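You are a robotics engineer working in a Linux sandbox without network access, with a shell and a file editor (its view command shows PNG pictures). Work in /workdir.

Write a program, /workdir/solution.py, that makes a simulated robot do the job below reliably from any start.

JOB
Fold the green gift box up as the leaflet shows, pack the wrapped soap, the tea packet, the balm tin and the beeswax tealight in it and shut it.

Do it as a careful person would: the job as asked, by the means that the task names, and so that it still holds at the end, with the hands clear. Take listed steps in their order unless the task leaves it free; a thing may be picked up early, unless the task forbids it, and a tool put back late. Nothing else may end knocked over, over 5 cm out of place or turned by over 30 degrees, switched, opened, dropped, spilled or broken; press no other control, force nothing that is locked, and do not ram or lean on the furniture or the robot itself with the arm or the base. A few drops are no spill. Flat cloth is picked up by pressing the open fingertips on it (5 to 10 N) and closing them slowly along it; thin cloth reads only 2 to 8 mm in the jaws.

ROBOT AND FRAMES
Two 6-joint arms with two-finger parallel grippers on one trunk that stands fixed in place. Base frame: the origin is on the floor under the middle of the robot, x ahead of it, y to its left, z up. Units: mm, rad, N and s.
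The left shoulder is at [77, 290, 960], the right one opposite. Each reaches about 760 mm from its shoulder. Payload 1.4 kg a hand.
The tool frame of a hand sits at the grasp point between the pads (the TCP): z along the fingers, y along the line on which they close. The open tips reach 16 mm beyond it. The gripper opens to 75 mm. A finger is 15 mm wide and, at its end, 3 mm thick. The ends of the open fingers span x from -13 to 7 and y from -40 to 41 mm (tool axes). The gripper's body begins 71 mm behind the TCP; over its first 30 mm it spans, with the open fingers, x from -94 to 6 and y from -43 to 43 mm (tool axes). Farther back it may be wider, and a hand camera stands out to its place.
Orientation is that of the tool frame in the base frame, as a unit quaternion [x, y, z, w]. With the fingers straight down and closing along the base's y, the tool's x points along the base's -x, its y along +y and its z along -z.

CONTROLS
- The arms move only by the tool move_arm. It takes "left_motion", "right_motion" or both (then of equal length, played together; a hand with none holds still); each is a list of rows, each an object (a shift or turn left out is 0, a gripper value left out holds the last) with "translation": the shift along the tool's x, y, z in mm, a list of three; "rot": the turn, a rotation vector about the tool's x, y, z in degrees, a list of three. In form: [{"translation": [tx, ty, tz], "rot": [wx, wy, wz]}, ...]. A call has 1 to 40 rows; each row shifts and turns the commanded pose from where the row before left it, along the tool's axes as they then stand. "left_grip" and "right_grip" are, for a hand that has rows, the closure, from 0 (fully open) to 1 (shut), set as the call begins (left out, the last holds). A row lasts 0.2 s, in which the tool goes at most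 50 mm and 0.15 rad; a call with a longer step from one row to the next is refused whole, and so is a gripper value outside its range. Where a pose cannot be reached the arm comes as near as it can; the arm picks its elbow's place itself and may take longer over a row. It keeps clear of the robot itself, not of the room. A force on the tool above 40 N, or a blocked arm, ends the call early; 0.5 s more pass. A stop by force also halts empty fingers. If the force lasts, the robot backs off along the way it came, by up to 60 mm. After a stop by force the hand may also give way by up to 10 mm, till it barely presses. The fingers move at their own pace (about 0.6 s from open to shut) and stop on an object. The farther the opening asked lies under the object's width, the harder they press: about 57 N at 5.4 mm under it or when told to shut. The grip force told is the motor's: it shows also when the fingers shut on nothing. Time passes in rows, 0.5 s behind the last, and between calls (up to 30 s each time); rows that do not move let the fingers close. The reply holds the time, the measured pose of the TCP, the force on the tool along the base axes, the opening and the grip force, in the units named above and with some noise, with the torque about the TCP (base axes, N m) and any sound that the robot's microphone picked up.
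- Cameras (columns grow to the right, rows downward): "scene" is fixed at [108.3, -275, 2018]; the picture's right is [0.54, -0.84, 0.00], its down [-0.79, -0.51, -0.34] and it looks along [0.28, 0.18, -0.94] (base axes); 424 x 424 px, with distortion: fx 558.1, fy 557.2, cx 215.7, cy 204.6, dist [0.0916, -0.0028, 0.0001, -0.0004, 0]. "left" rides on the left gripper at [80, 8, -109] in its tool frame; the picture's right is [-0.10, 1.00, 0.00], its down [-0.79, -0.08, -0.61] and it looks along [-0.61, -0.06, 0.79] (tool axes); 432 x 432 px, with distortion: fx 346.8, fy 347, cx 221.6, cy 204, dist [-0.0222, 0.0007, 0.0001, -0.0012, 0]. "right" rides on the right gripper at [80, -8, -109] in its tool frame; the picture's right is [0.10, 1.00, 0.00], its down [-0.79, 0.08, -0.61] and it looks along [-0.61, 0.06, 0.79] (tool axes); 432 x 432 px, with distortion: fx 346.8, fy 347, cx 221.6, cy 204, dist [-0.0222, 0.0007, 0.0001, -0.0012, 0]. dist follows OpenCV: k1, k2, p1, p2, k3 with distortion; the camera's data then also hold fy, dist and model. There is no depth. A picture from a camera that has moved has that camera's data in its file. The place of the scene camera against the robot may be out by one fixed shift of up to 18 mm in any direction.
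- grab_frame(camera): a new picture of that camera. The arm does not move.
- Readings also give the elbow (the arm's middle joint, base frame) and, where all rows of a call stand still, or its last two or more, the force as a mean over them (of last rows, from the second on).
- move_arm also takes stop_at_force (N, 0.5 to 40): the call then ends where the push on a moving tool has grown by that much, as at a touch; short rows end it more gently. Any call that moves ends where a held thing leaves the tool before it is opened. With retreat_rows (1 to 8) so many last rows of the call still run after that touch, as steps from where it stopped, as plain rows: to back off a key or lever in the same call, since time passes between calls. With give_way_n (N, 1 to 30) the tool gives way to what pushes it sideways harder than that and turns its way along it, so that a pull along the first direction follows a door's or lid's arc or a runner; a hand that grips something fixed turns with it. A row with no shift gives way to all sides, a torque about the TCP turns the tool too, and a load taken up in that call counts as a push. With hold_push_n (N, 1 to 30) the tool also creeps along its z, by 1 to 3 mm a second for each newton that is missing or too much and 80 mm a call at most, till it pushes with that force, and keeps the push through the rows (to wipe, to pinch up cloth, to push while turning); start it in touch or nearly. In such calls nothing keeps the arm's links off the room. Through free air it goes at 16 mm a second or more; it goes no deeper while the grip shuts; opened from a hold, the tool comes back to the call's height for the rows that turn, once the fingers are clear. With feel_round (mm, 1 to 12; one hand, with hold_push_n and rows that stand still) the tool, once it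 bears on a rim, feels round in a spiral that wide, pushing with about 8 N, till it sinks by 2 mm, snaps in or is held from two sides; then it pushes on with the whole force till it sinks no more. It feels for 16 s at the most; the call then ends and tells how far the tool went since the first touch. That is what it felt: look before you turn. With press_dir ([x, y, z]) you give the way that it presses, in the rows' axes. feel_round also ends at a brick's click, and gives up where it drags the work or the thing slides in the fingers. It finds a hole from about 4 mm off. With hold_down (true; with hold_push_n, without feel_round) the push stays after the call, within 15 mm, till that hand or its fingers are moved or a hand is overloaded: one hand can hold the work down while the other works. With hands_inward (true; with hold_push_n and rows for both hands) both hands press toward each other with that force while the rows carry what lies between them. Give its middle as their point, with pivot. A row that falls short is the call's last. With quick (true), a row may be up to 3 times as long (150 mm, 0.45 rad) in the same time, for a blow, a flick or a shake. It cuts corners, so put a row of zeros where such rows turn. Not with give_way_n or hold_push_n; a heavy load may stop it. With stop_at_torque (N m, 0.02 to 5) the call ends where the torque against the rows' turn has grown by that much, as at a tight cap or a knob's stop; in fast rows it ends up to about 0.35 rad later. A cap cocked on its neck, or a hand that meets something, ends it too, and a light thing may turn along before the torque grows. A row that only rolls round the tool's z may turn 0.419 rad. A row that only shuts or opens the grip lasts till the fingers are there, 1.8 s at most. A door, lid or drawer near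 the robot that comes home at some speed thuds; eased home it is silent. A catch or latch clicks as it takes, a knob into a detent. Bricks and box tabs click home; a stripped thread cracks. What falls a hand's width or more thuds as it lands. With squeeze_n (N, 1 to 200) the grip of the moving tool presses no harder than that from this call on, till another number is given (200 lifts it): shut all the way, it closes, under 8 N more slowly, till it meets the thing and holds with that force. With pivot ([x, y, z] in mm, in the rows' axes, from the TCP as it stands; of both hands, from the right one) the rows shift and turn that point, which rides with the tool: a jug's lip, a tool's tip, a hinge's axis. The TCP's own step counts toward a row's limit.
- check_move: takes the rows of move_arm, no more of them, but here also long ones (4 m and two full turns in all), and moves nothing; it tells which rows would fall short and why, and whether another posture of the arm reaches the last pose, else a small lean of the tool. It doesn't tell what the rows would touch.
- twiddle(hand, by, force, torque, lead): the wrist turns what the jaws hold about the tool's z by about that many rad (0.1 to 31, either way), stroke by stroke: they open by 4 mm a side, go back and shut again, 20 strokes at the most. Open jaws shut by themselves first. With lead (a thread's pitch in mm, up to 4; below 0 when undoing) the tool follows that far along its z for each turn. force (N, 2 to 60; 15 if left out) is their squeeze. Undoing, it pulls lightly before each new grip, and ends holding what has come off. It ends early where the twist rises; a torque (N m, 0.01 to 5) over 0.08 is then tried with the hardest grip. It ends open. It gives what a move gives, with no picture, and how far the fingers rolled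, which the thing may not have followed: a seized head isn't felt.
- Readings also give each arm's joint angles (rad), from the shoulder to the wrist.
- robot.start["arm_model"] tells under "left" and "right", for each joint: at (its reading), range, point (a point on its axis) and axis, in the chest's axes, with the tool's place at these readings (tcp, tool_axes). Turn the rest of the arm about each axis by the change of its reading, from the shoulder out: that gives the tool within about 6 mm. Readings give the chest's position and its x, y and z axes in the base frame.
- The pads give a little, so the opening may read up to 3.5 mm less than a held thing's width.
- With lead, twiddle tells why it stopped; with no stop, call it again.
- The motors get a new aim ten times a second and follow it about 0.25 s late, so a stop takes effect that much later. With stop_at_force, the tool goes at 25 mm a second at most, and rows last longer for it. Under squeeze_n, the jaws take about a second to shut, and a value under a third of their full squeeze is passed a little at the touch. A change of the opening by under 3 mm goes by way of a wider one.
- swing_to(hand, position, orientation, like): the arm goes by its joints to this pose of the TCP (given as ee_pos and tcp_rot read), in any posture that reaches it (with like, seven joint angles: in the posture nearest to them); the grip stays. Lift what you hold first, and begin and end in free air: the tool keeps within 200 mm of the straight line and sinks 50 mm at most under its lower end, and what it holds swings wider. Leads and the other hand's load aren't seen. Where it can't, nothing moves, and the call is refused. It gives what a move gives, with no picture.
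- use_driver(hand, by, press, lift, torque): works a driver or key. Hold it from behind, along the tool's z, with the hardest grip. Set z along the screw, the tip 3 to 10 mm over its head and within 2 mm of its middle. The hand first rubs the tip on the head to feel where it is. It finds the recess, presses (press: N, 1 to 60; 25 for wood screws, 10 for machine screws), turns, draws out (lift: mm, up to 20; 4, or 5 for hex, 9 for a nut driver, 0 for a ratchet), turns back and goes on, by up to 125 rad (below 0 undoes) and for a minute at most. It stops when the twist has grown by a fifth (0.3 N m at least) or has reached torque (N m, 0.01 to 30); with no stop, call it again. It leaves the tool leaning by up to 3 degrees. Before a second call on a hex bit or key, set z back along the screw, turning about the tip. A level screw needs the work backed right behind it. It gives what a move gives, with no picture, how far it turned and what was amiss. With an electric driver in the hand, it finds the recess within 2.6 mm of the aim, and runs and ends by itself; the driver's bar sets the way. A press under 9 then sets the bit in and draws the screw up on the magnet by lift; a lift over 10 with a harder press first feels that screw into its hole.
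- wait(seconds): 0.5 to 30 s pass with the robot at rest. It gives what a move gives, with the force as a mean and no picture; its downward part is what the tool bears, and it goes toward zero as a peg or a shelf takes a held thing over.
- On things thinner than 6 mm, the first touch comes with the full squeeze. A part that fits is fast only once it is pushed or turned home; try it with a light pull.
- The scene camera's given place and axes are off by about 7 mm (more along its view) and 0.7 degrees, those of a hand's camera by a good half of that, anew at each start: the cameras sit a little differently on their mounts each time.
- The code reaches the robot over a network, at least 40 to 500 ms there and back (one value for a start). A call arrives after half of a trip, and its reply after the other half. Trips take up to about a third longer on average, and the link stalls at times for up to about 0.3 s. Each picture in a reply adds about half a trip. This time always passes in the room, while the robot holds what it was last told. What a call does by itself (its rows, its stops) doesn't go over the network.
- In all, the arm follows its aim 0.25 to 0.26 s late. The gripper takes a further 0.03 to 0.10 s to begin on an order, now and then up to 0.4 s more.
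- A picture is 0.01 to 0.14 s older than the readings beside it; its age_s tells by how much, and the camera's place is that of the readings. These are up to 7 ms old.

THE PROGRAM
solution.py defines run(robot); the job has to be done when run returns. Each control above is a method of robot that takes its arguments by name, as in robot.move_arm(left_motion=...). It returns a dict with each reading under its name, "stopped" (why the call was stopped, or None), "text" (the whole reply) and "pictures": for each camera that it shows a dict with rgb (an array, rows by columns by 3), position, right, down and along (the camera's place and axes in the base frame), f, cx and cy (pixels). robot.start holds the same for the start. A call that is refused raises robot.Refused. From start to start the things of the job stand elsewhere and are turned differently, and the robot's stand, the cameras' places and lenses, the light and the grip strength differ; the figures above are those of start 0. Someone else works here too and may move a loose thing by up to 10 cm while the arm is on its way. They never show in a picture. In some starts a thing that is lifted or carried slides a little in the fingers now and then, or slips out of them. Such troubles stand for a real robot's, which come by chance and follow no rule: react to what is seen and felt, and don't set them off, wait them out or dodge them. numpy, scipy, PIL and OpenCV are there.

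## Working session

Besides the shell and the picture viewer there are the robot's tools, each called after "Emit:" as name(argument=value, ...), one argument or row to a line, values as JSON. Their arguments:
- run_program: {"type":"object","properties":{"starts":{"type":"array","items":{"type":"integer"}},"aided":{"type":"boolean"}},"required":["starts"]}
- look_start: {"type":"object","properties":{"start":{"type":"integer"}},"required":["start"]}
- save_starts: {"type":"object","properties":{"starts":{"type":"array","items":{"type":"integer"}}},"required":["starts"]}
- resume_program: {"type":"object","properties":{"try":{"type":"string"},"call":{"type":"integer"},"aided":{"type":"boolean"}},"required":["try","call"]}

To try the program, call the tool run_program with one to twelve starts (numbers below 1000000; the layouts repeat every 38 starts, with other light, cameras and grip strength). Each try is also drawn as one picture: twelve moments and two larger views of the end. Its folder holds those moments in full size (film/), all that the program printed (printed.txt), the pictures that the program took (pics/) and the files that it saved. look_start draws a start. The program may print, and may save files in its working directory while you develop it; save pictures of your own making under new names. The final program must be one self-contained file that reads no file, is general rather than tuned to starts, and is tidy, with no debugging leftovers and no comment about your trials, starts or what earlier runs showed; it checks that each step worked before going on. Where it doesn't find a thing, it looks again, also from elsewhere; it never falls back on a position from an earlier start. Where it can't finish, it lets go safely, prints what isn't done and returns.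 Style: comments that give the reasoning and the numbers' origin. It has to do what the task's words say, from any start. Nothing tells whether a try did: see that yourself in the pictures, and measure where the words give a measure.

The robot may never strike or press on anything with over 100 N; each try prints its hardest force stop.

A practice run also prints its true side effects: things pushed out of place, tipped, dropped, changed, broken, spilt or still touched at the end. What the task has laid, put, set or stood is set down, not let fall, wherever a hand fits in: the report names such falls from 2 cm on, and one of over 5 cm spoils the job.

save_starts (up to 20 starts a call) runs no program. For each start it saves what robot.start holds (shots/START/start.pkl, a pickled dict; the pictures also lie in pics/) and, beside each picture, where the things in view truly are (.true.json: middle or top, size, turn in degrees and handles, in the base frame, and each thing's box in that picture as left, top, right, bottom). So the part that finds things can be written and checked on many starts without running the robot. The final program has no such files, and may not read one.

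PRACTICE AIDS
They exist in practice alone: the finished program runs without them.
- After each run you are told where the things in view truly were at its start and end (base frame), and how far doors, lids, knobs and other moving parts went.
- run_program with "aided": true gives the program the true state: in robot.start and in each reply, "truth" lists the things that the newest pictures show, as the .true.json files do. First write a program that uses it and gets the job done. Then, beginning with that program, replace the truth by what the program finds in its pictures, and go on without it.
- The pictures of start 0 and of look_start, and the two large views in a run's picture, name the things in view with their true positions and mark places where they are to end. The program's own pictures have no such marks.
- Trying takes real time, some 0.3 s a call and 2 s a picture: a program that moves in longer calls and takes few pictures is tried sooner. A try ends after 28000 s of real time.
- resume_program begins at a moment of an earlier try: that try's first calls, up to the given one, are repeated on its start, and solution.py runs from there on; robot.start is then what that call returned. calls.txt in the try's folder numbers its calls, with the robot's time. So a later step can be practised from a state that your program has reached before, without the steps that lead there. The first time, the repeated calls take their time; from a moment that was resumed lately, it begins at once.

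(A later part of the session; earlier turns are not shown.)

```bash
cd /workdir; cat src/a_head.py src/b_arm.py src/c_box.py
```

```text
"""Fold the green gift box, pack the four gifts and shut it.

The blank is the one known shape in view, so the hand cameras and the soft arms
are first calibrated on it. After that the program keeps a model of the box (its
place and the angle of every crease), fits it to new pictures after each step,
and goes on only when the fit shows that the step has worked.

Units: mm and N; joint angles in rad; crease angles, headings and leans in degrees.
"""
from collections import Counter, namedtuple
from contextlib import suppress
from functools import cache
from itertools import product

import cv2
import numpy as np
from scipy import ndimage
from scipy.optimize import brentq
from scipy.spatial import cKDTree
from scipy.spatial.distance import cdist
from scipy.spatial.transform import Rotation
import pickle, time  #DBG
np.set_printoptions(precision=1, suppress=True, linewidth=200)  #DBG

DEG = np.pi / 180
EX, EY, EZ = np.eye(3)
ZERO = np.zeros(3)
TABLE = 730.0  # height of the work top; the calibration takes up what it is out by


class Trouble(Exception):
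    """A step cannot be done, or has not worked."""


class Stopped(Trouble):
    """The robot has ended a move early."""


class CutShort(Trouble):
    """The robot has kept an arm from coming too near itself."""


class GiveUp(Exception):
    """Trying again is of no more use."""


def unit(v):
    v = np.asarray(v, float)
    return v / np.linalg.norm(v, axis=-1, keepdims=True)


def cross(a, b):
    """Cross product of two plain vectors, without numpy's overhead."""
    return np.array([a[1] * b[2] - a[2] * b[1], a[2] * b[0] - a[0] * b[2], a[0] * b[1] - a[1] * b[0]])


def turn(vector):
    """Rotation matrix of a rotation vector (rad)."""
    return cv2.Rodrigues(np.asarray(vector, float))[0]


def turn_between(a, b):
    """Rotation vector that takes the axes a to the axes b, in the axes a."""
    return Rotation.from_matrix(a.T @ b).as_rotvec()


def spin(degrees):
    return turn(EZ * degrees * DEG)


def heading(v):
    return np.arctan2(v[1], v[0]) / DEG


def wrap(degrees, period=360):
    return (degrees + period / 2) % period - period / 2


def sin(degrees):
    return np.sin(degrees * DEG)


def cos(degrees):
    return np.cos(degrees * DEG)


def blend(first, last, steps):
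    """Even steps from first (left out) to last."""
    return np.linspace(np.array(first, float), np.array(last, float), steps + 1)[1:]

# ---------------------------------------------------------------- the arms

HANDS = ('left', 'right')
OTHER = {'left': 'right', 'right': 'left'}
SIDE = {'left': 1.0, 'right': -1.0}

# Joints, links and ranges as robot.start["arm_model"] gives them. The third of
# the seven joint readings never moves.
MOVING = [0, 1, 3, 4, 5, 6]
Q_MIN = np.array([-2.583, -1.536, 0.24, -1.536, 0.035, -2.059])
Q_MAX = np.array([3.019, 2.059, 3.054, 1.536, 3.107, 2.059])
UPPER_ARM, FOREARM, CRANK = 264.0, np.hypot(245, 60), np.arctan2(245, 60) - np.pi / 2
WRIST = np.array([44, 0, 166.3])  # the TCP seen from the wrist, tool axes
TIP = np.array([0, 0, 16.0])

# How the joints give, from comparing commands, readings and pictures: the
# motors' stiffness (N m/rad), the lag that friction leaves behind a command,
# the play between motor and link, and the links' sag (rad per N m of weight).
STIFFNESS = np.array([80, 80, 80, 10, 10, 10.0])
LAG = np.array([8, 22, 18, 15, 16, 16]) * 1e-3
PLAY = np.array([0.2, 0.1, 0.02, 0.05, 0.13, 0.11]) * DEG
SAG = np.array([0, 0.05, 0, 0.4, 0.3, 0]) * DEG


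def shoulder(hand):
    return np.array([60, 300 * SIDE[hand], 960.0])


def forward(hand, q):
    """TCP, tool axes, and a point on each joint's axis with its direction."""
    side = SIDE[hand]
    plane = turn(-side * q[0] * EZ)
    pitch = q[1] + q[2] + q[3]
    points = [shoulder(hand)]
    for length, angle in ((20, np.pi / 2), (UPPER_ARM, q[1]), (FOREARM, q[1] + q[2] + CRANK), (74, pitch)):
        points.append(points[-1] + length * (plane[:, 0] * np.sin(angle) + EZ * np.cos(angle)))
    pitched = plane @ turn(pitch * EY)
    tool = pitched @ turn(-side * (q[4] - np.pi / 2) * EX) @ turn(-side * q[5] * EZ)
    axes = [-side * EZ, plane[:, 1], plane[:, 1], plane[:, 1], -side * pitched[:, 0], -side * tool[:, 2]]
    return points[-1] + tool @ WRIST, tool, np.array(points + points[-1:]), np.array(axes)


def inverse(hand, p, tool):
    """Joint angles for one pose or an array of poses (elbow up).

    Also gives the reach left over (in 100 mm) and the joints' points and axes.
    """
    side, origin = SIDE[hand], shoulder(hand)
    wrist = p - tool @ WRIST - origin
    yaw = np.arctan2(wrist[..., 1], wrist[..., 0])
    out = np.stack([np.cos(yaw), np.sin(yaw), 0 * yaw], -1)
    across = np.stack([-np.sin(yaw), np.cos(yaw), 0 * yaw], -1)
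    m0, m1, m2 = (out[..., None] * tool).sum(-2), (across[..., None] * tool).sum(-2), tool[..., 2, :]
    swing = np.arcsin(np.clip(-m1[..., 2], -1, 1))
    pitch = np.arctan2(m0[..., 2], m2[..., 2]) % (2 * np.pi)
    c, s = np.cos(pitch), np.sin(pitch)
    roll = np.arctan2(np.cos(swing) * m1[..., 0] + np.sin(swing) * (s * m0[..., 0] + c * m2[..., 0]),
                      c * m0[..., 0] - s * m2[..., 0])
    r, z = np.hypot(wrist[..., 0], wrist[..., 1]) - 20 - 74 * s, wrist[..., 2] - 74 * c
    span = np.hypot(r, z)
    elbow = np.arccos(np.clip((span ** 2 - UPPER_ARM ** 2 - FOREARM ** 2) / (2 * UPPER_ARM * FOREARM), -1, 1))
    lift = np.arctan2(r, z) - np.arctan2(FOREARM * np.sin(elbow), UPPER_ARM + FOREARM * np.cos(elbow))
    q = np.stack([-side * yaw, lift, elbow - CRANK, pitch - lift - elbow + CRANK,
                  np.pi / 2 - side * swing, -side * roll], -1)

    def along(angle):
        return out * np.sin(angle)[..., None] + EZ * np.cos(angle)[..., None]

    points = np.stack([0 * out, 20 * out, 20 * out + UPPER_ARM * along(lift),
                       wrist - 74 * along(pitch), wrist, wrist], -2) + origin
    axes = np.stack([0 * out - side * EZ, across, across, across,
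                     -side * along(pitch + np.pi / 2), -side * tool[..., 2]], -2)
    return q, (512 - span) / 100, points, axes


def weight_torques(hand, q):
    """Torque of the arm's own weight on each joint (N m); masses fitted to the sag."""
    _, tool, points, axes = forward(hand, q)
    masses = np.array([1.47, 0.98, 0.47, 0.4, 0.75]) * 9.81e-3
    centres = np.vstack([(points[1:4] + points[2:5]) / 2, points[4] + tool[:, 2] * 20, points[4] + tool @ [5, 0, 80]])
    levers = centres[None] - points[:, None]
    carried = np.arange(1, 6)[None] >= np.arange(6)[:, None]
    return ((levers[..., 0] * axes[:, 1:2] - levers[..., 1] * axes[:, :1]) * carried) @ masses


def strain(levers, axes, lead):
    """Share of the allowed lead of the command over the joints that a push uses.

    The robot calls the arm blocked when the wrist's pitch trails by about 0.13
    rad, another joint by 0.18 rad or the tool by 140 mm; friction takes its part.
    """
    shift = np.linalg.norm((levers * lead[..., None]).sum(-2), axis=-1)
    twist = np.linalg.norm((axes * lead[..., None]).sum(-2), axis=-1)
    return np.max([np.abs(lead[..., 3]) / 0.108, np.abs(lead).max(-1) / 0.15, shift / 102, twist / 0.29], 0)


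def strongest_press(place, points, axes):
    """The hardest that the arm can press down at a place of its tool (N); takes arrays too."""
    levers = np.cross(axes, place[..., None, :] - points)
    return 1 / strain(levers, axes, levers[..., 2] / 1000 / STIFFNESS)


@cache
def hand_balls(hand, opening):
    """The hand as balls (x, y, z, radius) in the tool frame."""
    parts = [((-12, 0, -72, 20), (-76, 0, -72, 20), 4), ((-44, 0, -100, 32), (-44, 0, -166, 32), 4),
             ((80, 8 * SIDE[hand], -109, 20),) * 2 + (1,), ((60, 6 * SIDE[hand], -107, 10), (0, 0, -105, 10), 4)]
    for k in (1, -1):
        parts += [((0, k * (opening / 2 + 2), 11, 5), (-3, k * (opening / 2 + 7), -45, 12), 6),
                  ((-12, k * (opening / 2 + 3), 2, 5), (-80, k * (opening / 2 + 10), -58, 14), 7),
                  ((-12, k * 44, -72, 18), (-76, k * 44, -72, 18), 4)]
    return np.vstack([np.linspace(*part) for part in parts])


# The fingers' ends are there to touch the card and the table; all else keeps off.
ENDS = hand_balls('left', 0)[:, 2] >= -15


def ball_gap(a, b):
    return (cdist(a[:, :3], b[:, :3]) - a[:, 3:] - b[:, 3]).min()


class Pose:
    """Where a point of the tool is to be, with what axes, and how it is to push."""

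    def __init__(self, place, axes, point=TIP, force=ZERO, second=None):
        self.axes, self.point = axes, np.asarray(point, float)
        self.p = np.asarray(place, float) - axes @ self.point
        self.pushes = [(self.point, force)] + ([second] if second else [])

    @property
    def place(self):
        return self.p + self.axes @ self.point

    def moved(self, shift):
        return Pose(self.place + shift, self.axes, self.point)

    def within(self, frame):
        """This pose in the room, when it is given in the frame of a box or a gift."""
        (_, force), *more = [(point, frame.axes @ force) for point, force in self.pushes]
        return Pose(frame.p + frame.axes @ self.place, frame.axes @ self.axes, self.point, force, *more)

    def line_to(self, goal, step):
        """Poses from here to the goal, no more than step mm and 0.1 rad apart."""
        rotation = turn_between(self.axes, goal.axes)
        count = int(max(np.linalg.norm(goal.p - self.p) / step, np.linalg.norm(rotation) / 0.1) + 1)
        return [Pose(self.p + (goal.p - self.p) * f, self.axes @ turn(rotation * f), ZERO) for f in blend(0, 1, count)]


class Arm:
    """One arm: its readings, its calibration and the command it was last given."""

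    def __init__(self, hand, start):
        self.hand, self.origin = hand, shoulder(hand)
        # Found by the calibration: the joints' zeros, then shift and turn of
        # the shoulder, then shift and turn of the camera on its mount.
        self.errors = np.zeros(18)
        self.load = np.zeros((0, 3))  # corners of what the hand carries, tool frame
        self.read(start)
        self.forget_command()

    def read(self, reply):
        self.read_p = np.array(reply[self.hand + '_ee_pos'])
        self.read_axes = Rotation.from_quat(reply[self.hand + '_tcp_rot']).as_matrix()
        self.q = inverse(self.hand, self.read_p, self.read_axes)[0]
        self.opening = reply[self.hand + '_opening']
        self.force = np.array(reply[self.hand + '_force'])
        self.torque = np.array(reply[self.hand + '_torque'])

    def forget_command(self):
        """After a stop the robot's command is where the arm stands."""
        self.command, self.aim = self.q.copy(), self.q.copy()
        self.way, self.trim = np.zeros(6), np.zeros(6)

    def lean_on_play(self):
        """Which side of its play each joint lies on: its motor has last pulled toward the command."""
        return np.clip((self.q - self.command) / (0.6 * LAG), -1, 1)

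    def true(self, q, play=0):
        """As forward(), for where the arm truly is at the readings q."""
        p, tool, points, axes = forward(self.hand, q + self.errors[:6] + SAG * weight_torques(self.hand, q) + PLAY * play)
        tilt = turn(self.errors[9:12])
        return self.to_room(p), tilt @ tool, self.to_room(points), axes @ tilt.T

    def to_room(self, points):
        return self.origin + (points - self.origin) @ turn(self.errors[9:12]).T + self.errors[6:9]

    def pose(self):
        p, tool = self.true(self.q, self.lean_on_play())[:2]
        return Pose(p, tool, ZERO)

    def aimed_pose(self):
        p, tool = self.true(self.aim)[:2]
        return Pose(p, tool, ZERO)

    def where(self, point):
        """Where a point of the tool truly is."""
        pose = self.pose()
        return pose.p + pose.axes @ point

    def solve(self, p, tool):
        """Readings at which the tool is at these true poses (sag aside), and the room to the joints' stops."""
        tilt = turn(self.errors[9:12])
        links, reach, points, axes = inverse(self.hand, self.origin + (p - self.origin - self.errors[6:9]) @ tilt,
                                             tilt.T @ tool)
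        q = links - self.errors[:6]
        room = np.minimum(np.minimum(q, links) - Q_MIN, Q_MAX - np.maximum(q, links)).min(-1)
        return q, np.minimum(room, reach), self.to_room(points), axes

    def balls(self, p, tool, points, opening):
        """The hand and the forearm as balls, for one pose or an array of poses."""
        hand = hand_balls(self.hand, round(opening))
        t = np.linspace(0, 1, 7)[:, None]
        elbow, cuff, wrist = (points[..., None, k, :] for k in (2, 3, 4))
        centres = np.concatenate([hand[:, :3] @ np.swapaxes(tool, -1, -2) + p[..., None, :],
                                  wrist + (cuff - wrist) * t[::3], cuff + (elbow - cuff) * t], -2)
        radii = np.broadcast_to(np.r_[hand[:, 3], [34] * 3, [36] * 7], centres.shape[:-1])
        return np.concatenate([centres, radii[..., None]], -1)

    def balls_at(self, q, opening):
        return self.balls(*self.true(q)[:3], opening)

    def balls_now(self):
        return self.balls_at(self.q, self.opening)

    def target(self, pose):
        """Joint readings for a pose, and the lead beyond them that makes its push."""
        axes = pose.axes
        for _ in range(20):
            q, room, points, joint_axes = self.solve(pose.place - axes @ pose.point, axes)
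            if room >= 0.04:
                break
            # At the edge of the range, keep the point and lean the hand outward.
            axes = turn(unit(cross(pose.place - self.origin, EZ)) * DEG) @ axes
        else:
            raise Trouble('the %s arm cannot reach %s' % (self.hand, pose.place.round()))
        p = pose.place - axes @ pose.point
        lead = sum(np.cross(joint_axes, p + axes @ point - points) @ force for point, force in pose.pushes)
        lead = lead / 1000 / STIFFNESS
        lead /= max(1, strain(np.cross(joint_axes, p - points), joint_axes, lead))
        return np.r_[q - SAG * weight_torques(self.hand, q), lead]

    def correct(self, target):
        """Trim the command so that joints which have stuck short of the target get there."""
        error = target[:6] - self.q - PLAY * self.lean_on_play()
        stuck = np.abs(error) > 0.003
        lead = self.command - self.q - target[6:]
        self.aim, self.way = target[:6], np.where(stuck, np.sign(error), self.way)
        wanted = self.q + target[6:] + lead - np.clip(lead, -LAG, LAG) + 0.8 * error + LAG * self.way
        self.trim = np.where(stuck, wanted, self.command) - self.aim - target[6:] - (LAG + PLAY) * self.way

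    def joint_line(self, start, goal):
        """Targets along a straight line of the joints, as fast as rows may go, easing in at the end."""
        poses = [forward(self.hand, q)[:2] for q in np.linspace(start, goal, 9)]
        pace = max(max(np.linalg.norm(a[0] - b[0]) / 40, np.linalg.norm(turn_between(a[1], b[1])) / 0.125)
                   for a, b in zip(poses, poses[1:]))
        count = int(8 * pace) + 1
        return [np.r_[start + (goal - start) * k / (count + 0.4), np.zeros(6)]
                for k in [*range(1, count + 1), count + 0.3, count + 0.4]]

    def rows(self, targets):
        """Rows for move_arm. Each joint is led by its friction's lag, the way it is going."""
        rows = []
        p0, tool0 = forward(self.hand, self.command)[:2]
        for target in targets:
            self.way = np.clip(self.way + (target[:6] - self.aim) / 0.002, -1, 1)
            self.aim = target[:6]
            command = np.clip(self.aim + (LAG + PLAY) * self.way + self.trim + target[6:], Q_MIN + 0.03, Q_MAX - 0.03)
            while True:
                p, tool = forward(self.hand, command)[:2]
                rotation = turn_between(tool0, tool)
                excess = max(np.linalg.norm(p - p0) / 49, np.linalg.norm(rotation) / 0.147)
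                if excess <= 1:
                    break
                command = self.command + (command - self.command) * 0.98 / excess
            rows.append({'translation': (tool0.T @ (p - p0)).tolist(), 'rot': (rotation / DEG).tolist()})
            self.command, p0, tool0 = command, p, tool
        return rows

# ---------------------------------------------------------------- the box

CARD = 3.0  # thickness of the board


def mirrored(outline):
    return [(-x, y) for x, y in outline[::-1]]


def both_halves(half):
    return half + mirrored(half)


# The flat blank, measured in calibrated pictures: x across, y from the middle
# of the base toward the lid. Each panel has its parent, a point of its crease,
# the way out from that crease, and its outline.
PANELS = {
    'base': (None, None, None, both_halves([(86.4, -69), (86.4, 69)])),
    'front': ('base', (0, -69), (0, -1), both_halves([(88.4, -119), (88.4, -69)])),
    'top': ('front', (0, -119), (0, -1), both_halves([(84.4, -124.8), (84.4, -119)])),
    'inner': ('top', (0, -124.8), (0, -1), both_halves([(81.4, -173.3), (84.4, -124.8)])),
    'back': ('base', (0, 69), (0, 1), both_halves([(87.2, 69), (87.2, 118)])),
    'lid': ('back', (0, 118), (0, 1), both_halves([(83.5, 118), (83.5, 246)])),
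    'flap': ('lid', (0, 246), (0, 1), both_halves([(78.3, 246), (66.3, 287.6)])),
}
HALF_PANELS = {
    'side': ('base', (86.4, 0), (1, 0), [(86.4, -66.3), (136.3, -66.3), (136.3, 66.3), (86.4, 66.3)]),
    'front ear': ('side', (86.4, -66.3), (0, -1),
                  [(90.8, -126.3), (124.6, -126.3), (134.4, -106), (134.4, -66.3), (90.8, -66.3)]),
    'back ear': ('side', (86.4, 66.3), (0, 1),
                 [(90.6, 66.3), (134.5, 66.3), (134.5, 101.8), (124.6, 122), (90.6, 122)]),
    'wing': ('lid', (82, 195), (1, 0),
             [(82, 123.9), (92, 126.6), (102, 133.7), (110, 144), (118, 157.3), (124, 169.8), (124, 223.8), (82, 240.7)]),
    'tab': ('inner', (48, -173.3), (0, -1), [(32, -176), (64, -176), (65.5, -173.3), (30.5, -173.3)]),
}
for _name, (_parent, _point, _out, _outline) in HALF_PANELS.items():
    for _mark, _sign in (('+', 1), ('-', -1)):
        PANELS[_name + _mark] = (_parent + _mark * (_parent in HALF_PANELS), (_point[0] * _sign, _point[1]),
                                 (_out[0] * _sign, _out[1]), _outline if _sign > 0 else mirrored(_outline))
NAMES = list(PANELS)
CREASES = [name for name in NAMES[1:] if not name.startswith('tab')]
SLOT = (29.5, 66.5, -65, -60.4)  # |x| and y of the two slots in the base


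def family(name):
    """A panel and all that hang on it."""
    return [name] + [kin for child in NAMES if PANELS[child][0] == name for kin in family(child)]


class Plate:
    """A panel as a convex solid, with points along its rim and over its face."""

    def __init__(self, outline):
        corners = np.c_[outline, np.zeros(len(outline))]
        sides = np.roll(corners, -1, 0) - corners
        outward = unit(np.cross(sides, EZ))
        self.corners = corners
        self.normals = np.vstack([EZ, -EZ, outward])
        self.offsets = np.r_[CARD, 0, (outward * corners).sum(1)]
        counts = (np.linalg.norm(sides, axis=1) // 5).astype(int)
        self.rim = np.vstack([c + s * (np.arange(n)[:, None] + 0.5) / max(n, 1) for c, s, n in zip(corners, sides, counts)])
        self.rim_way = np.repeat(unit(sides), counts, 0)
        low, high = corners.min(0), corners.max(0)
        grid = np.array(list(product(np.arange(low[0], high[0], 16), np.arange(low[1], high[1], 16), [0])))
        grid = grid[(grid @ outward.T < self.offsets[2:] - 4).all(1)]
        self.cloud = np.vstack([corners, self.rim[::2], grid]) + EZ * CARD / 2

    def hit(self, origin, rays):
        """Where rays (in the blank's frame) first meet the plate, and whether on a face."""
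        speed = self.normals @ rays.T
        with np.errstate(divide='ignore', invalid='ignore'):
            depth = (self.offsets - self.normals @ origin)[:, None].astype(np.float32) / speed
        entries = np.where(speed < 0, depth, 0)
        enter, leave = entries.max(0), np.where(speed > 0, depth, np.inf).min(0)
        return np.where((enter < leave) & (enter > 0), enter, np.inf), entries[:2].max(0) >= enter


PLATES = {name: Plate(panel[3]) for name, panel in PANELS.items()}


class Box:
    """Place and heading of the base on the table, and each crease's angle from flat."""

    def __init__(self, place, yaw, angles=None):
        self.p, self.yaw, self.axes = np.array([*place, TABLE][:3], float), yaw, spin(yaw)
        self.angles = {name: float((angles or {}).get(name, 0)) for name in NAMES}
        self.frames = {'base': (self.axes, self.p)}

    def bent(self, angles):
        return Box(self.p, self.yaw, {**self.angles, **angles})

    def bend(self, name):
        """A crease's angle; the two creases at the wall's top count as one."""
        return self.angles[name] + self.angles['inner'] * (name == 'top')

    def at(self, *local):
        return self.p + self.axes @ local

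    def local(self, points):
        return (points - self.p) @ self.axes

    def frame(self, name):
        """Axes and origin that take the flat blank's coordinates to the room, for one panel."""
        if name not in self.frames:
            parent, point, out, _ = PANELS[name]
            axes, origin = self.frame(parent)
            point = np.array([*point, CARD / 2])
            fold = turn(cross([*out, 0], EZ) * self.angles[name] * DEG)
            self.frames[name] = axes @ fold, origin + axes @ (point - fold @ point)
        return self.frames[name]

    def on(self, name, points):
        axes, origin = self.frame(name)
        return np.asarray(points, float) @ axes.T + origin

    def crease(self, name):
        """A point of the crease, the way out from it with the panel unfolded, and the axis of the fold."""
        parent, point, out, _ = PANELS[name]
        axes = self.frame(parent)[0]
        return self.on(parent, [*point, CARD / 2]), axes @ [*out, 0], axes @ cross([*out, 0], EZ)

    def cloud(self, without=()):
        return np.vstack([self.on(name, PLATES[name].cloud) for name in NAMES if name not in without])

    def cast(self, origin, rays, names=NAMES):
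        """For each ray: depth of the nearest panel, its index (-1 for none), and whether it shows green."""
        depth = np.full(len(rays), np.inf)
        index, green = np.full(len(rays), -1), np.zeros(len(rays), bool)
        for name in names:
            axes, shift = self.frame(name)
            start, ways = (origin - shift) @ axes, rays @ axes
            near, face = PLATES[name].hit(start, ways)
            first = np.nonzero(near < depth)[0]
            depth[first], index[first], green[first] = near[first], NAMES.index(name), face[first]
            if name == 'base':
                x, y, _ = (start + ways[first] * near[first, None]).T
                green[first] &= ~((np.abs(x) > SLOT[0]) & (np.abs(x) < SLOT[1]) & (y > SLOT[2]) & (y < SLOT[3]))
        return depth, index, green

    def corners(self, names=NAMES):
        return np.vstack([self.on(name, PLATES[name].corners) for name in names])

    def rims(self, names):
        """Points on the rims of both faces of some panels, the rims' directions, and the panels' indices."""
        parts = [(self.on(name, plate.rim + EZ * z), plate.rim_way @ self.frame(name)[0].T, [k] * len(plate.rim))
                 for k, (name, plate) in enumerate(PLATES.items()) if name in names for z in (0, CARD)]
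        return [np.concatenate(part) for part in zip(*parts)]
```

```bash
cd /workdir; cat src/f_rig.py src/g_look.py
```

```text
# ---------------------------------------------------------------- moving

JAWS = 75.0  # the gripper's widest opening
ROOM_FRAME = Box(ZERO, 0)


def pointing_down(lean, toward=0, roll=0):
    """Tool axes with the fingers down, and then swung out by lean toward a heading."""
    return spin(toward) @ turn(EY * (180 - lean) * DEG) @ spin(roll)


HOME = {hand: Pose([290, 330 * SIDE[hand], 960], pointing_down(5), ZERO) for hand in HANDS}


def gift_gaps(balls, gift):
    return (gift.distance(balls[..., :3]) - balls[..., 3] - 3).min(-1)


class Rig:
    """The robot, and what is known of the things before it."""

    def __init__(self, robot):
        self.robot, self.reply = robot, robot.start
        self.arms = {hand: Arm(hand, robot.start) for hand in HANDS}
        self.cameras = {hand: Camera(self.arms[hand], robot.start['pictures'][hand]) for hand in HANDS}
        self.room, self.box, self.gifts = Room(), None, {}
        self.tried = Counter()  # how often each step, and each way of doing one, has been tried
        self.expected = {}  # the angles that the step at hand should leave

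    def read(self, reply):
        self.reply = reply
        for arm in self.arms.values():
            arm.read(reply)

    def run(self, targets, openings=None, **options):
        """Play joint targets on one arm or both; the shorter list waits at its end."""
        count = max(map(len, targets.values()))
        for first in range(0, count, 40):
            orders = {hand + '_grip': 1 - width / JAWS for hand, width in (openings or {}).items() if not first}
            for hand, path in targets.items():
                path = path + path[-1:] * (count - len(path))
                orders[hand + '_motion'] = self.arms[hand].rows(path[first:first + 40])
            try:
                self.read(self.robot.move_arm(**orders, **options))
            except self.robot.Refused as refusal:
                self.recover_commands(targets)
                raise Trouble(refusal) from None
            if self.reply['stopped']:
                for arm in self.arms.values():
                    arm.forget_command()
                raise Stopped(self.reply['stopped'].split(';')[0])
            if 'out of reach' in self.reply['text']:
                self.recover_commands(targets)
                raise CutShort('the robot cut a move short')

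    def recover_commands(self, hands):
        """Rows that were cut short leave the command unknown; a swing to where the hand is sets it anew."""
        for hand in hands:
            self.arms[hand].forget_command()
            try:
                self.read(self.robot.swing_to(hand=hand, position=self.reply[hand + '_ee_pos'],
                                              orientation=self.reply[hand + '_tcp_rot'],
                                              like=self.reply[hand + '_joint angles']))
            except self.robot.Refused:
                pass

    def snap(self, hand):
        picture = self.robot.grab_frame(camera=hand)['pictures'][hand]
        view = View(self.cameras[hand], picture, self.arms[OTHER[hand]].balls_now())
        view.mask(self.gifts.values())
        return view

    def clearance(self, balls, gifts, cloud=None):
        """Room to spare (mm) between an arm and all but the other arm, for one set of balls or an array of sets.

        The stand fills x < 160, |y| < 420, z < 860, and the shoulders are posts on it; these and
        the mapped things are given 12 mm. Table and box count only when the box's cloud is given.
        """
        centres, radii = balls[..., :3], balls[..., 3]
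        beyond = np.stack([centres[..., 0] - 160, np.abs(centres[..., 1]) - 420, centres[..., 2] - 860], -1)
        posts = np.linalg.norm([centres[..., 0] - 65, np.abs(centres[..., 1]) - 300, np.maximum(centres[..., 2] - 1000, 0)], axis=0) - 60
        gaps = np.min([np.linalg.norm(np.maximum(beyond, 0), axis=-1), posts, self.room.distance(centres)], 0) - 12
        if cloud is not None:
            gaps = np.min([gaps, centres[..., 2] - TABLE - 3, cloud.query(centres, distance_upper_bound=90)[0] - 2], 0)
        return np.min([(gaps - radii).min(-1)] + [gift_gaps(balls, gift) for gift in gifts], 0)

    def route(self, hand, goal, opening):
        """Targets that take a hand to a pose through free air, and its balls along them."""
        arm = self.arms[hand]
        cloud = self.box and cKDTree(self.box.cloud())
        start, end, home = arm.aim, arm.target(goal)[:6], arm.target(HOME[hand])[:6]

        def raised(q, lift):
            p, tool = arm.true(q)[:2]
            for back in (0, 30, 60, 100):
                above, slack = arm.solve(p + EZ * lift + unit((arm.origin - p) * [1, 1, 0]) * back, tool)[:2]
                if slack > 0.08:
                    return above
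            return q

        def balls_at(q):
            p, tool, points, _ = arm.true(q)
            return np.vstack([arm.balls(p, tool, points, opening), np.c_[p + arm.load @ tool.T, [2] * len(arm.load)]])

        best = (-np.inf,)
        for stops in ([], *([raised(start, lift), raised(end, lift)] for lift in (30, 70, 140, 220)),
                      [raised(start, 90), home, raised(end, 90)], [home]):
            corners = [start, *stops, end]
            path = [target for a, b in zip(corners, corners[1:]) for target in arm.joint_line(a, b)]
            joints = [start] + [target[:6] for target in path]
            balls = np.array([balls_at(start)] + [balls_at(q) for a, b in zip(joints, joints[1:]) for q in blend(a, b, 2)])
            gaps = self.clearance(balls, self.gifts.values(), cloud)
            wanted = min(gaps[0], gaps[-1], 18) - 2
            if gaps.min() > best[0] + 2:
                best = gaps.min(), path, balls[::2]
            if gaps.min() >= wanted:
                break
        if best[0] < min(wanted, 0) - 4:
            raise Trouble('no free way for the %s hand' % hand)
        return best[1:]

    def travel(self, goals, openings=None, detour=True):
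        """Take one hand or both to poses: at once if they keep clear of each other, else in turn."""
        openings = openings or {}
        paths, balls = {}, {hand: [arm.balls_now()] for hand, arm in self.arms.items()}
        for hand, goal in goals.items():
            paths[hand], balls[hand] = self.route(hand, goal, max(self.arms[hand].opening, openings.get(hand, 0)))
        wanted = min(35, *(ball_gap(balls['left'][k], balls['right'][k]) - 3 for k in (0, -1)))
        for first in (None, *goals):
            wait = {hand: len(paths[first]) * (hand != first) if first else 0 for hand in HANDS}
            moments = range(sum(map(len, paths.values())) + 1)
            gap = min(ball_gap(*(balls[hand][np.clip(k - wait[hand], 0, len(balls[hand]) - 1)] for hand in HANDS))
                      for k in moments)
            dbg('  travel', first, 'gap %.0f wanted %.0f' % (gap, wanted)) if gap < max(wanted, 15) else 0  #DBG
            if gap >= max(wanted, 15):
                for hand in goals:
                    self.arms[hand].trim[:] = 0
                return self.run({hand: [np.r_[self.arms[hand].aim, np.zeros(6)]] * wait[hand] + path
                                 for hand, path in paths.items()}, openings)
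        if not detour:
            raise Trouble("the hands are in each other's way")
        self.travel(HOME, detour=False)
        self.travel(goals, openings, detour=False)

    def let_go(self):
        """Ease the fingers open, and draw low hands back the way they point."""
        low = {hand: arm.pose() for hand, arm in self.arms.items() if arm.where(TIP)[2] < TABLE + 130}
        for distance in (0, 70):
            targets = {}
            for hand, pose in low.items():
                arm = self.arms[hand]
                arm.trim[:] = 0
                back = unit(EZ - pose.axes[:, 2]) * distance
                targets[hand] = [arm.target(pose.moved(back * f)) for f in blend(0, 1, 6)]
            widths = {hand: min(self.arms[hand].opening + 14, JAWS) for hand in low if self.arms[hand].opening > 1}
            try:
                if targets:
                    self.run(targets, None if distance else widths, squeeze_n=200)
            except Trouble:
                pass  # a stop has taken the strain off as well


class Hand:
    """An arm that is given poses, and tells places, in the frame of the thing it works on."""

    def __init__(self, rig, name, frame=ROOM_FRAME):
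        self.rig, self.name, self.arm, self.frame = rig, name, rig.arms[name], frame

    def target(self, pose):
        return self.arm.target(pose.within(self.frame))

    def where(self, point):
        return (self.arm.where(point) - self.frame.p) @ self.frame.axes

    def play(self, poses, opening=None, **options):
        play_together({self: poses}, None if opening is None else {self.name: opening}, **options)

    def glide(self, goal, step=12):
        """Go to a pose in a straight line."""
        poses = self.arm.aimed_pose().line_to(goal.within(self.frame), step)
        self.rig.run({self.name: [self.arm.target(pose) for pose in poses]})

    def settle(self, goal, tolerance=1.5, tries=3):
        settle_together({self: goal}, tolerance, tries)

    def untrim(self):
        self.arm.trim[:] = 0


def play_together(poses, openings=None, **options):
    targets = {hand.name: [hand.target(pose) for pose in path] for hand, path in poses.items()}
    next(iter(poses)).rig.run(targets, openings, **options)


def settle_together(goals, tolerance, tries):
    """Friction leaves the joints short of their aim; nudge them until the fingertips are within tolerance (mm)."""
    for _ in range(tries):
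        moves = {}
        for hand, goal in goals.items():
            twisted = np.linalg.norm(turn_between(hand.arm.pose().axes, hand.frame.axes @ goal.axes)) > 0.015
            if twisted or np.linalg.norm(hand.where(TIP) - goal.p - goal.axes @ TIP) > tolerance:
                hand.arm.correct(hand.target(goal))
                moves[hand] = [goal] * 2
        if not moves:
            return
        play_together(moves)

# ---------------------------------------------------------------- looking

def viewpoint(rig, hand, points, opening, distances, dislike, other):
    """The pose from which a hand's camera shows most of some points, with the other arm's balls at `other`.

    dislike gives a cost from the distance, the line of sight and the tool's axes.
    """
    arm, camera = rig.arms[hand], rig.cameras[hand]
    seat, seat_axes = camera.seat()
    sights = [(0, 0)] + list(product(range(0, 360, 30), (15, 30, 45, 55)))
    table = np.array([(distance, toward, 180 - tilt, roll) for distance in distances
                      for toward, tilt in sights for roll in range(0, 360, 20)], float)
    aimed = Rotation.from_euler('ZYZ', table[:, 1:], degrees=True).as_matrix()
    # The fingers fill the picture's lower middle, so the camera aims a little above them.
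    axes = aimed @ turn(EX * (-9 if opening else -14) * DEG)
    eye, tool = points.mean(0) - aimed[..., 2] * table[:, :1], axes @ seat_axes.T
    p = eye - tool @ seat
    _, slack, joints, _ = arm.solve(p, tool)
    keep = slack > 0.1
    table, aimed, axes, eye, tool, p, slack, joints = (a[keep] for a in (table, aimed, axes, eye, tool, p, slack, joints))
    balls = arm.balls(p, tool, joints, opening)
    margin = np.minimum(rig.clearance(balls, rig.gifts.values(), rig.box and cKDTree(rig.box.cloud())) - 20, (slack - 0.1) * 120)
    pixels = camera.pixels((points - eye[:, None]) @ axes)
    seen = camera.within(pixels)
    columns, rows = (pixels * seen[..., None]).astype(int).transpose(2, 0, 1)
    seen &= camera.hand_mask(opening)[rows, columns] == 0
    value = 40 * seen.mean(1) + np.minimum(margin, 10) - dislike(table[:, 0], aimed[..., 2], tool)
    best = (-np.inf, None)
    for k in np.argsort(-value):
        if value[k] <= best[0]:
            break
        if margin[k] > 0 and ball_gap(balls[k], other) > 55:
            rays, offsets = unit(points - eye[k]), other[:, :3] - eye[k]
            aside = (offsets ** 2).sum(1) - np.maximum(rays @ offsets.T, 0) ** 2
            hidden = seen[k] & (aside < (other[:, 3] + 20) ** 2).any(1)
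            best = max(best, (value[k] - 40 * hidden.mean(), k))
    if best[1] is None:
        return None, None
    return Pose(p[best[1]], tool[best[1]], ZERO), balls[best[1]]


def tilt_of(sight):
    return np.arccos(np.clip(-sight[..., 2], -1, 1)) / DEG


def look(rig, points, distances, tilt, stereo=True):
    """Take a picture with each hand of its points, from about that tilt, both at once. The fingers are shut."""
    goals, sights = {}, []
    balls = {hand: rig.arms[hand].balls_at(rig.arms[hand].target(HOME[hand])[:6], 0) for hand in HANDS}
    for hand in points:
        def dislike(distance, sight, tool):
            # Each hand keeps to its own side, and two lines of sight tell most when 50 degrees apart.
            cost = 0.04 * (distance - distances[0]) + 0.25 * np.abs(tilt_of(sight) - tilt) + 12 * np.maximum(SIDE[hand] * sight[:, 1] + 0.2, 0)
            return cost + sum(0.25 * np.maximum(50 - np.arccos(np.clip(sight @ before, -1, 1)) / DEG, 0) for before in sights)

        pose, there = viewpoint(rig, hand, points[hand], 0, distances, dislike, balls[OTHER[hand]])
        if pose:
            goals[hand], balls[hand] = pose, there
            sights += [unit(points[hand].mean(0) - pose.p - pose.axes @ rig.cameras[hand].seat()[0])] * stereo
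    with suppress(CutShort):  # a picture from nearby does as well
        rig.travel({**HOME, **goals}, dict.fromkeys(goals, 0))
    return [rig.snap(hand) for hand in goals]


def patch(x, y, half):
    """Points over a square of the table."""
    return table_grid((x - half, y - half), (x + half + 1, y + half + 1), half / 3).reshape(-1, 3)


def survey(rig, shift):
    """Pictures of all the table that the arms can reach, in overlapping squares."""
    views = []
    for left, right in (((400, 380), (380, -380)), ((600, 330), (580, -330)), ((580, 130), (380, -130)), ((380, 130), (580, -130))):
        squares = {'left': patch(*left, 140) + shift, 'right': patch(*right, 140) + shift}
        views += look(rig, squares, (450, 520), 10, stereo=False)
    return views


def calibration_views(rig, hand):
    """Six pictures of the blank with the fingers open, from postures as unlike as may be."""
    rig.travel({OTHER[hand]: HOME[OTHER[hand]]})
    outline, views = rig.box.corners(), []
    for y, nearest in ((60, 420), (-40, 320), (170, 320), (60, 330), (0, 280), (130, 280)):
        def dislike(distance, sight, tool):
            alike = [np.arccos(np.clip(((tool * view.tool).sum((1, 2)) - 1) / 2, -1, 1)) / DEG for view in views]
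            return 0.08 * (distance - nearest) + 0.4 * np.maximum(tilt_of(sight) - 35, 0) - 0.4 * np.min(alike + [0 * distance + 50], 0)

        points = outline[np.abs(rig.box.local(outline)[:, 1] - y) < 190]
        pose, _ = viewpoint(rig, hand, points, JAWS, nearest + np.array([0, 70, 150, 250]), dislike,
                            rig.arms[OTHER[hand]].balls_now())
        if pose:
            with suppress(CutShort):
                rig.travel({hand: pose}, {hand: JAWS})
            views.append(rig.snap(hand))
    return views


def get_bearings(rig):
    """Find the blank, calibrate the arms on it, and map the table and the gifts."""
    spread = np.r_[30, 30, 5, [1] * len(CREASES)]
    for shift in (ZERO, np.array([-50, 60, 0]), np.array([50, -60, 0])):
        wide = survey(rig, shift)
        rig.box, area = search_box(wide, Box([450, -100], 0), 400, range(0, 360, 10), 30)
        dbg('coarse', rig.box.p, rig.box.yaw, int(area))  #DBG
        if area < 40000:  # under half of the blank
            continue
        rig.room.assume(rig.box.p[0] + 140)
        close = {hand: calibration_views(rig, hand) for hand in HANDS[::-1]}
        views = wide + close['right'] + close['left']
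        (box, _, share), = fit_boxes([(rig.box, spread, views)], (40, 40, 30, 30, 20, 15, 10, 6, 4, 3, 3), True)
        for view in views:
            view.mask()
        tips = [tip for own in close.values() if own for tip in fingertips(own)]
        (rig.box, _, share), = fit_boxes([(box, spread, views)], (4, 3, 3), True, tips)
        dbg('calibrated %.2f' % share, len(views), len(tips), 'tips')  #DBG
        if share > 0.65:  # a sound fit has 0.8 to 0.9 of its edges in place
            break
        for arm in rig.arms.values():
            arm.errors = np.zeros(18)
    else:
        raise Trouble('the flat box was not found')
    rig.box = Box(rig.box.p, rig.box.yaw)
    rig.room.find_edges(views)
    for name in GIFT_SHAPES:
        note_gift(rig, name, views)
    rig.room.find_things(views, wide, rig.box, rig.gifts.values())
    missing = [name for name in GIFT_SHAPES if name not in rig.gifts]
    for name in missing:
        seek_gift(rig, name)
    if missing:
        rig.room.find_things(views, wide, rig.box, rig.gifts.values())


def note_gift(rig, name, views, middle=None, reach=0):
    """Search views for a gift, about a place or all over the table, and note where it lies."""
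    low, high = (rig.room.near, rig.room.right), (780, 560)
    if middle is not None:
        low, high = np.maximum(middle[:2] - reach, low), middle[:2] + reach
    gift = find_gift(name, views, low, high, rig.gifts.values(), 0 if middle is None else middle[2] - TABLE)
    dbg('gift', name, find_gift.score, gift and gift.p, gift and round(gift.yaw))  #DBG
    if gift:
        rig.gifts[name] = gift
    return gift


def seek_gift(rig, name, last=None):
    """Look for a gift about where it last was, and then all over the table."""
    rig.gifts.pop(name, None)
    if last is not None:
        for half in (90, 150):
            if note_gift(rig, name, look(rig, dict.fromkeys(HANDS, patch(*last[:2], half)), (330, 400, 470), 10), last, half + 30):
                return
    for shift in ([40, 50, 0], [-60, -40, 0]):
        if note_gift(rig, name, survey(rig, np.array(shift))):
            return
    raise Trouble('the %s was not found' % name)


def check_box(rig, expected=None):
    """Look at the box and fit it anew. The creases in `expected` have been worked, and should have those angles."""
    expected = expected or {}
    guess, views = rig.box.bent(expected), []
    moved = [kin for name in expected for kin in family(name)]
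    for nearest, tilt in ((330, 35), (440, 20), (380, 45)):
        points = np.vstack([guess.corners()] + [guess.corners([name]) for name in moved] * 3)
        views = views[-2:] + look(rig, dict.fromkeys(HANDS, points), (nearest, nearest + 70, nearest + 150), tilt)
        if not views:
            continue
        box, spread, share = measure_box(views, guess, list(expected))
        if share < 0.55:
            # Someone may have moved it, by up to 10 cm.
            found = search_box(views, guess, 150, guess.yaw + np.arange(-48, 49, 6), 0)[0]
            box, spread, share = max((box, spread, share), measure_box(views, found, list(expected)), key=lambda fit: fit[2])
        dbg_box(rig, box, spread, share)  #DBG
        if share > 0.45:
            guess = box
            if all(spread[3 + CREASES.index(name)] < 3 for name in expected if name != 'top'):
                break
    if share <= 0.45:
        raise Trouble('the box does not look as it should')
    rig.box = box
    return views


def confirm_box(rig, hand):
    """Just before touching the box, see that it is still there, and take this arm's own word for where."""
    spread = np.r_[3, 3, 1, [2] * len(CREASES)]
    view = rig.snap(hand)
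    (box, left, share), = fit_boxes([(rig.box, spread, [view])], (14, 8, 5, 4))
    dbg('  confirm %.2f' % share, rig.box.local(box.p), '%.1f' % (box.yaw - rig.box.yaw), len(view.edges(box, 4)[0]))  #DBG
    if share < 0.3 and len(view.edges(box, 4)[0]) > 25:
        raise Trouble('the box has been moved')
    rig.box = Box(box.p, box.yaw, rig.box.angles)
```

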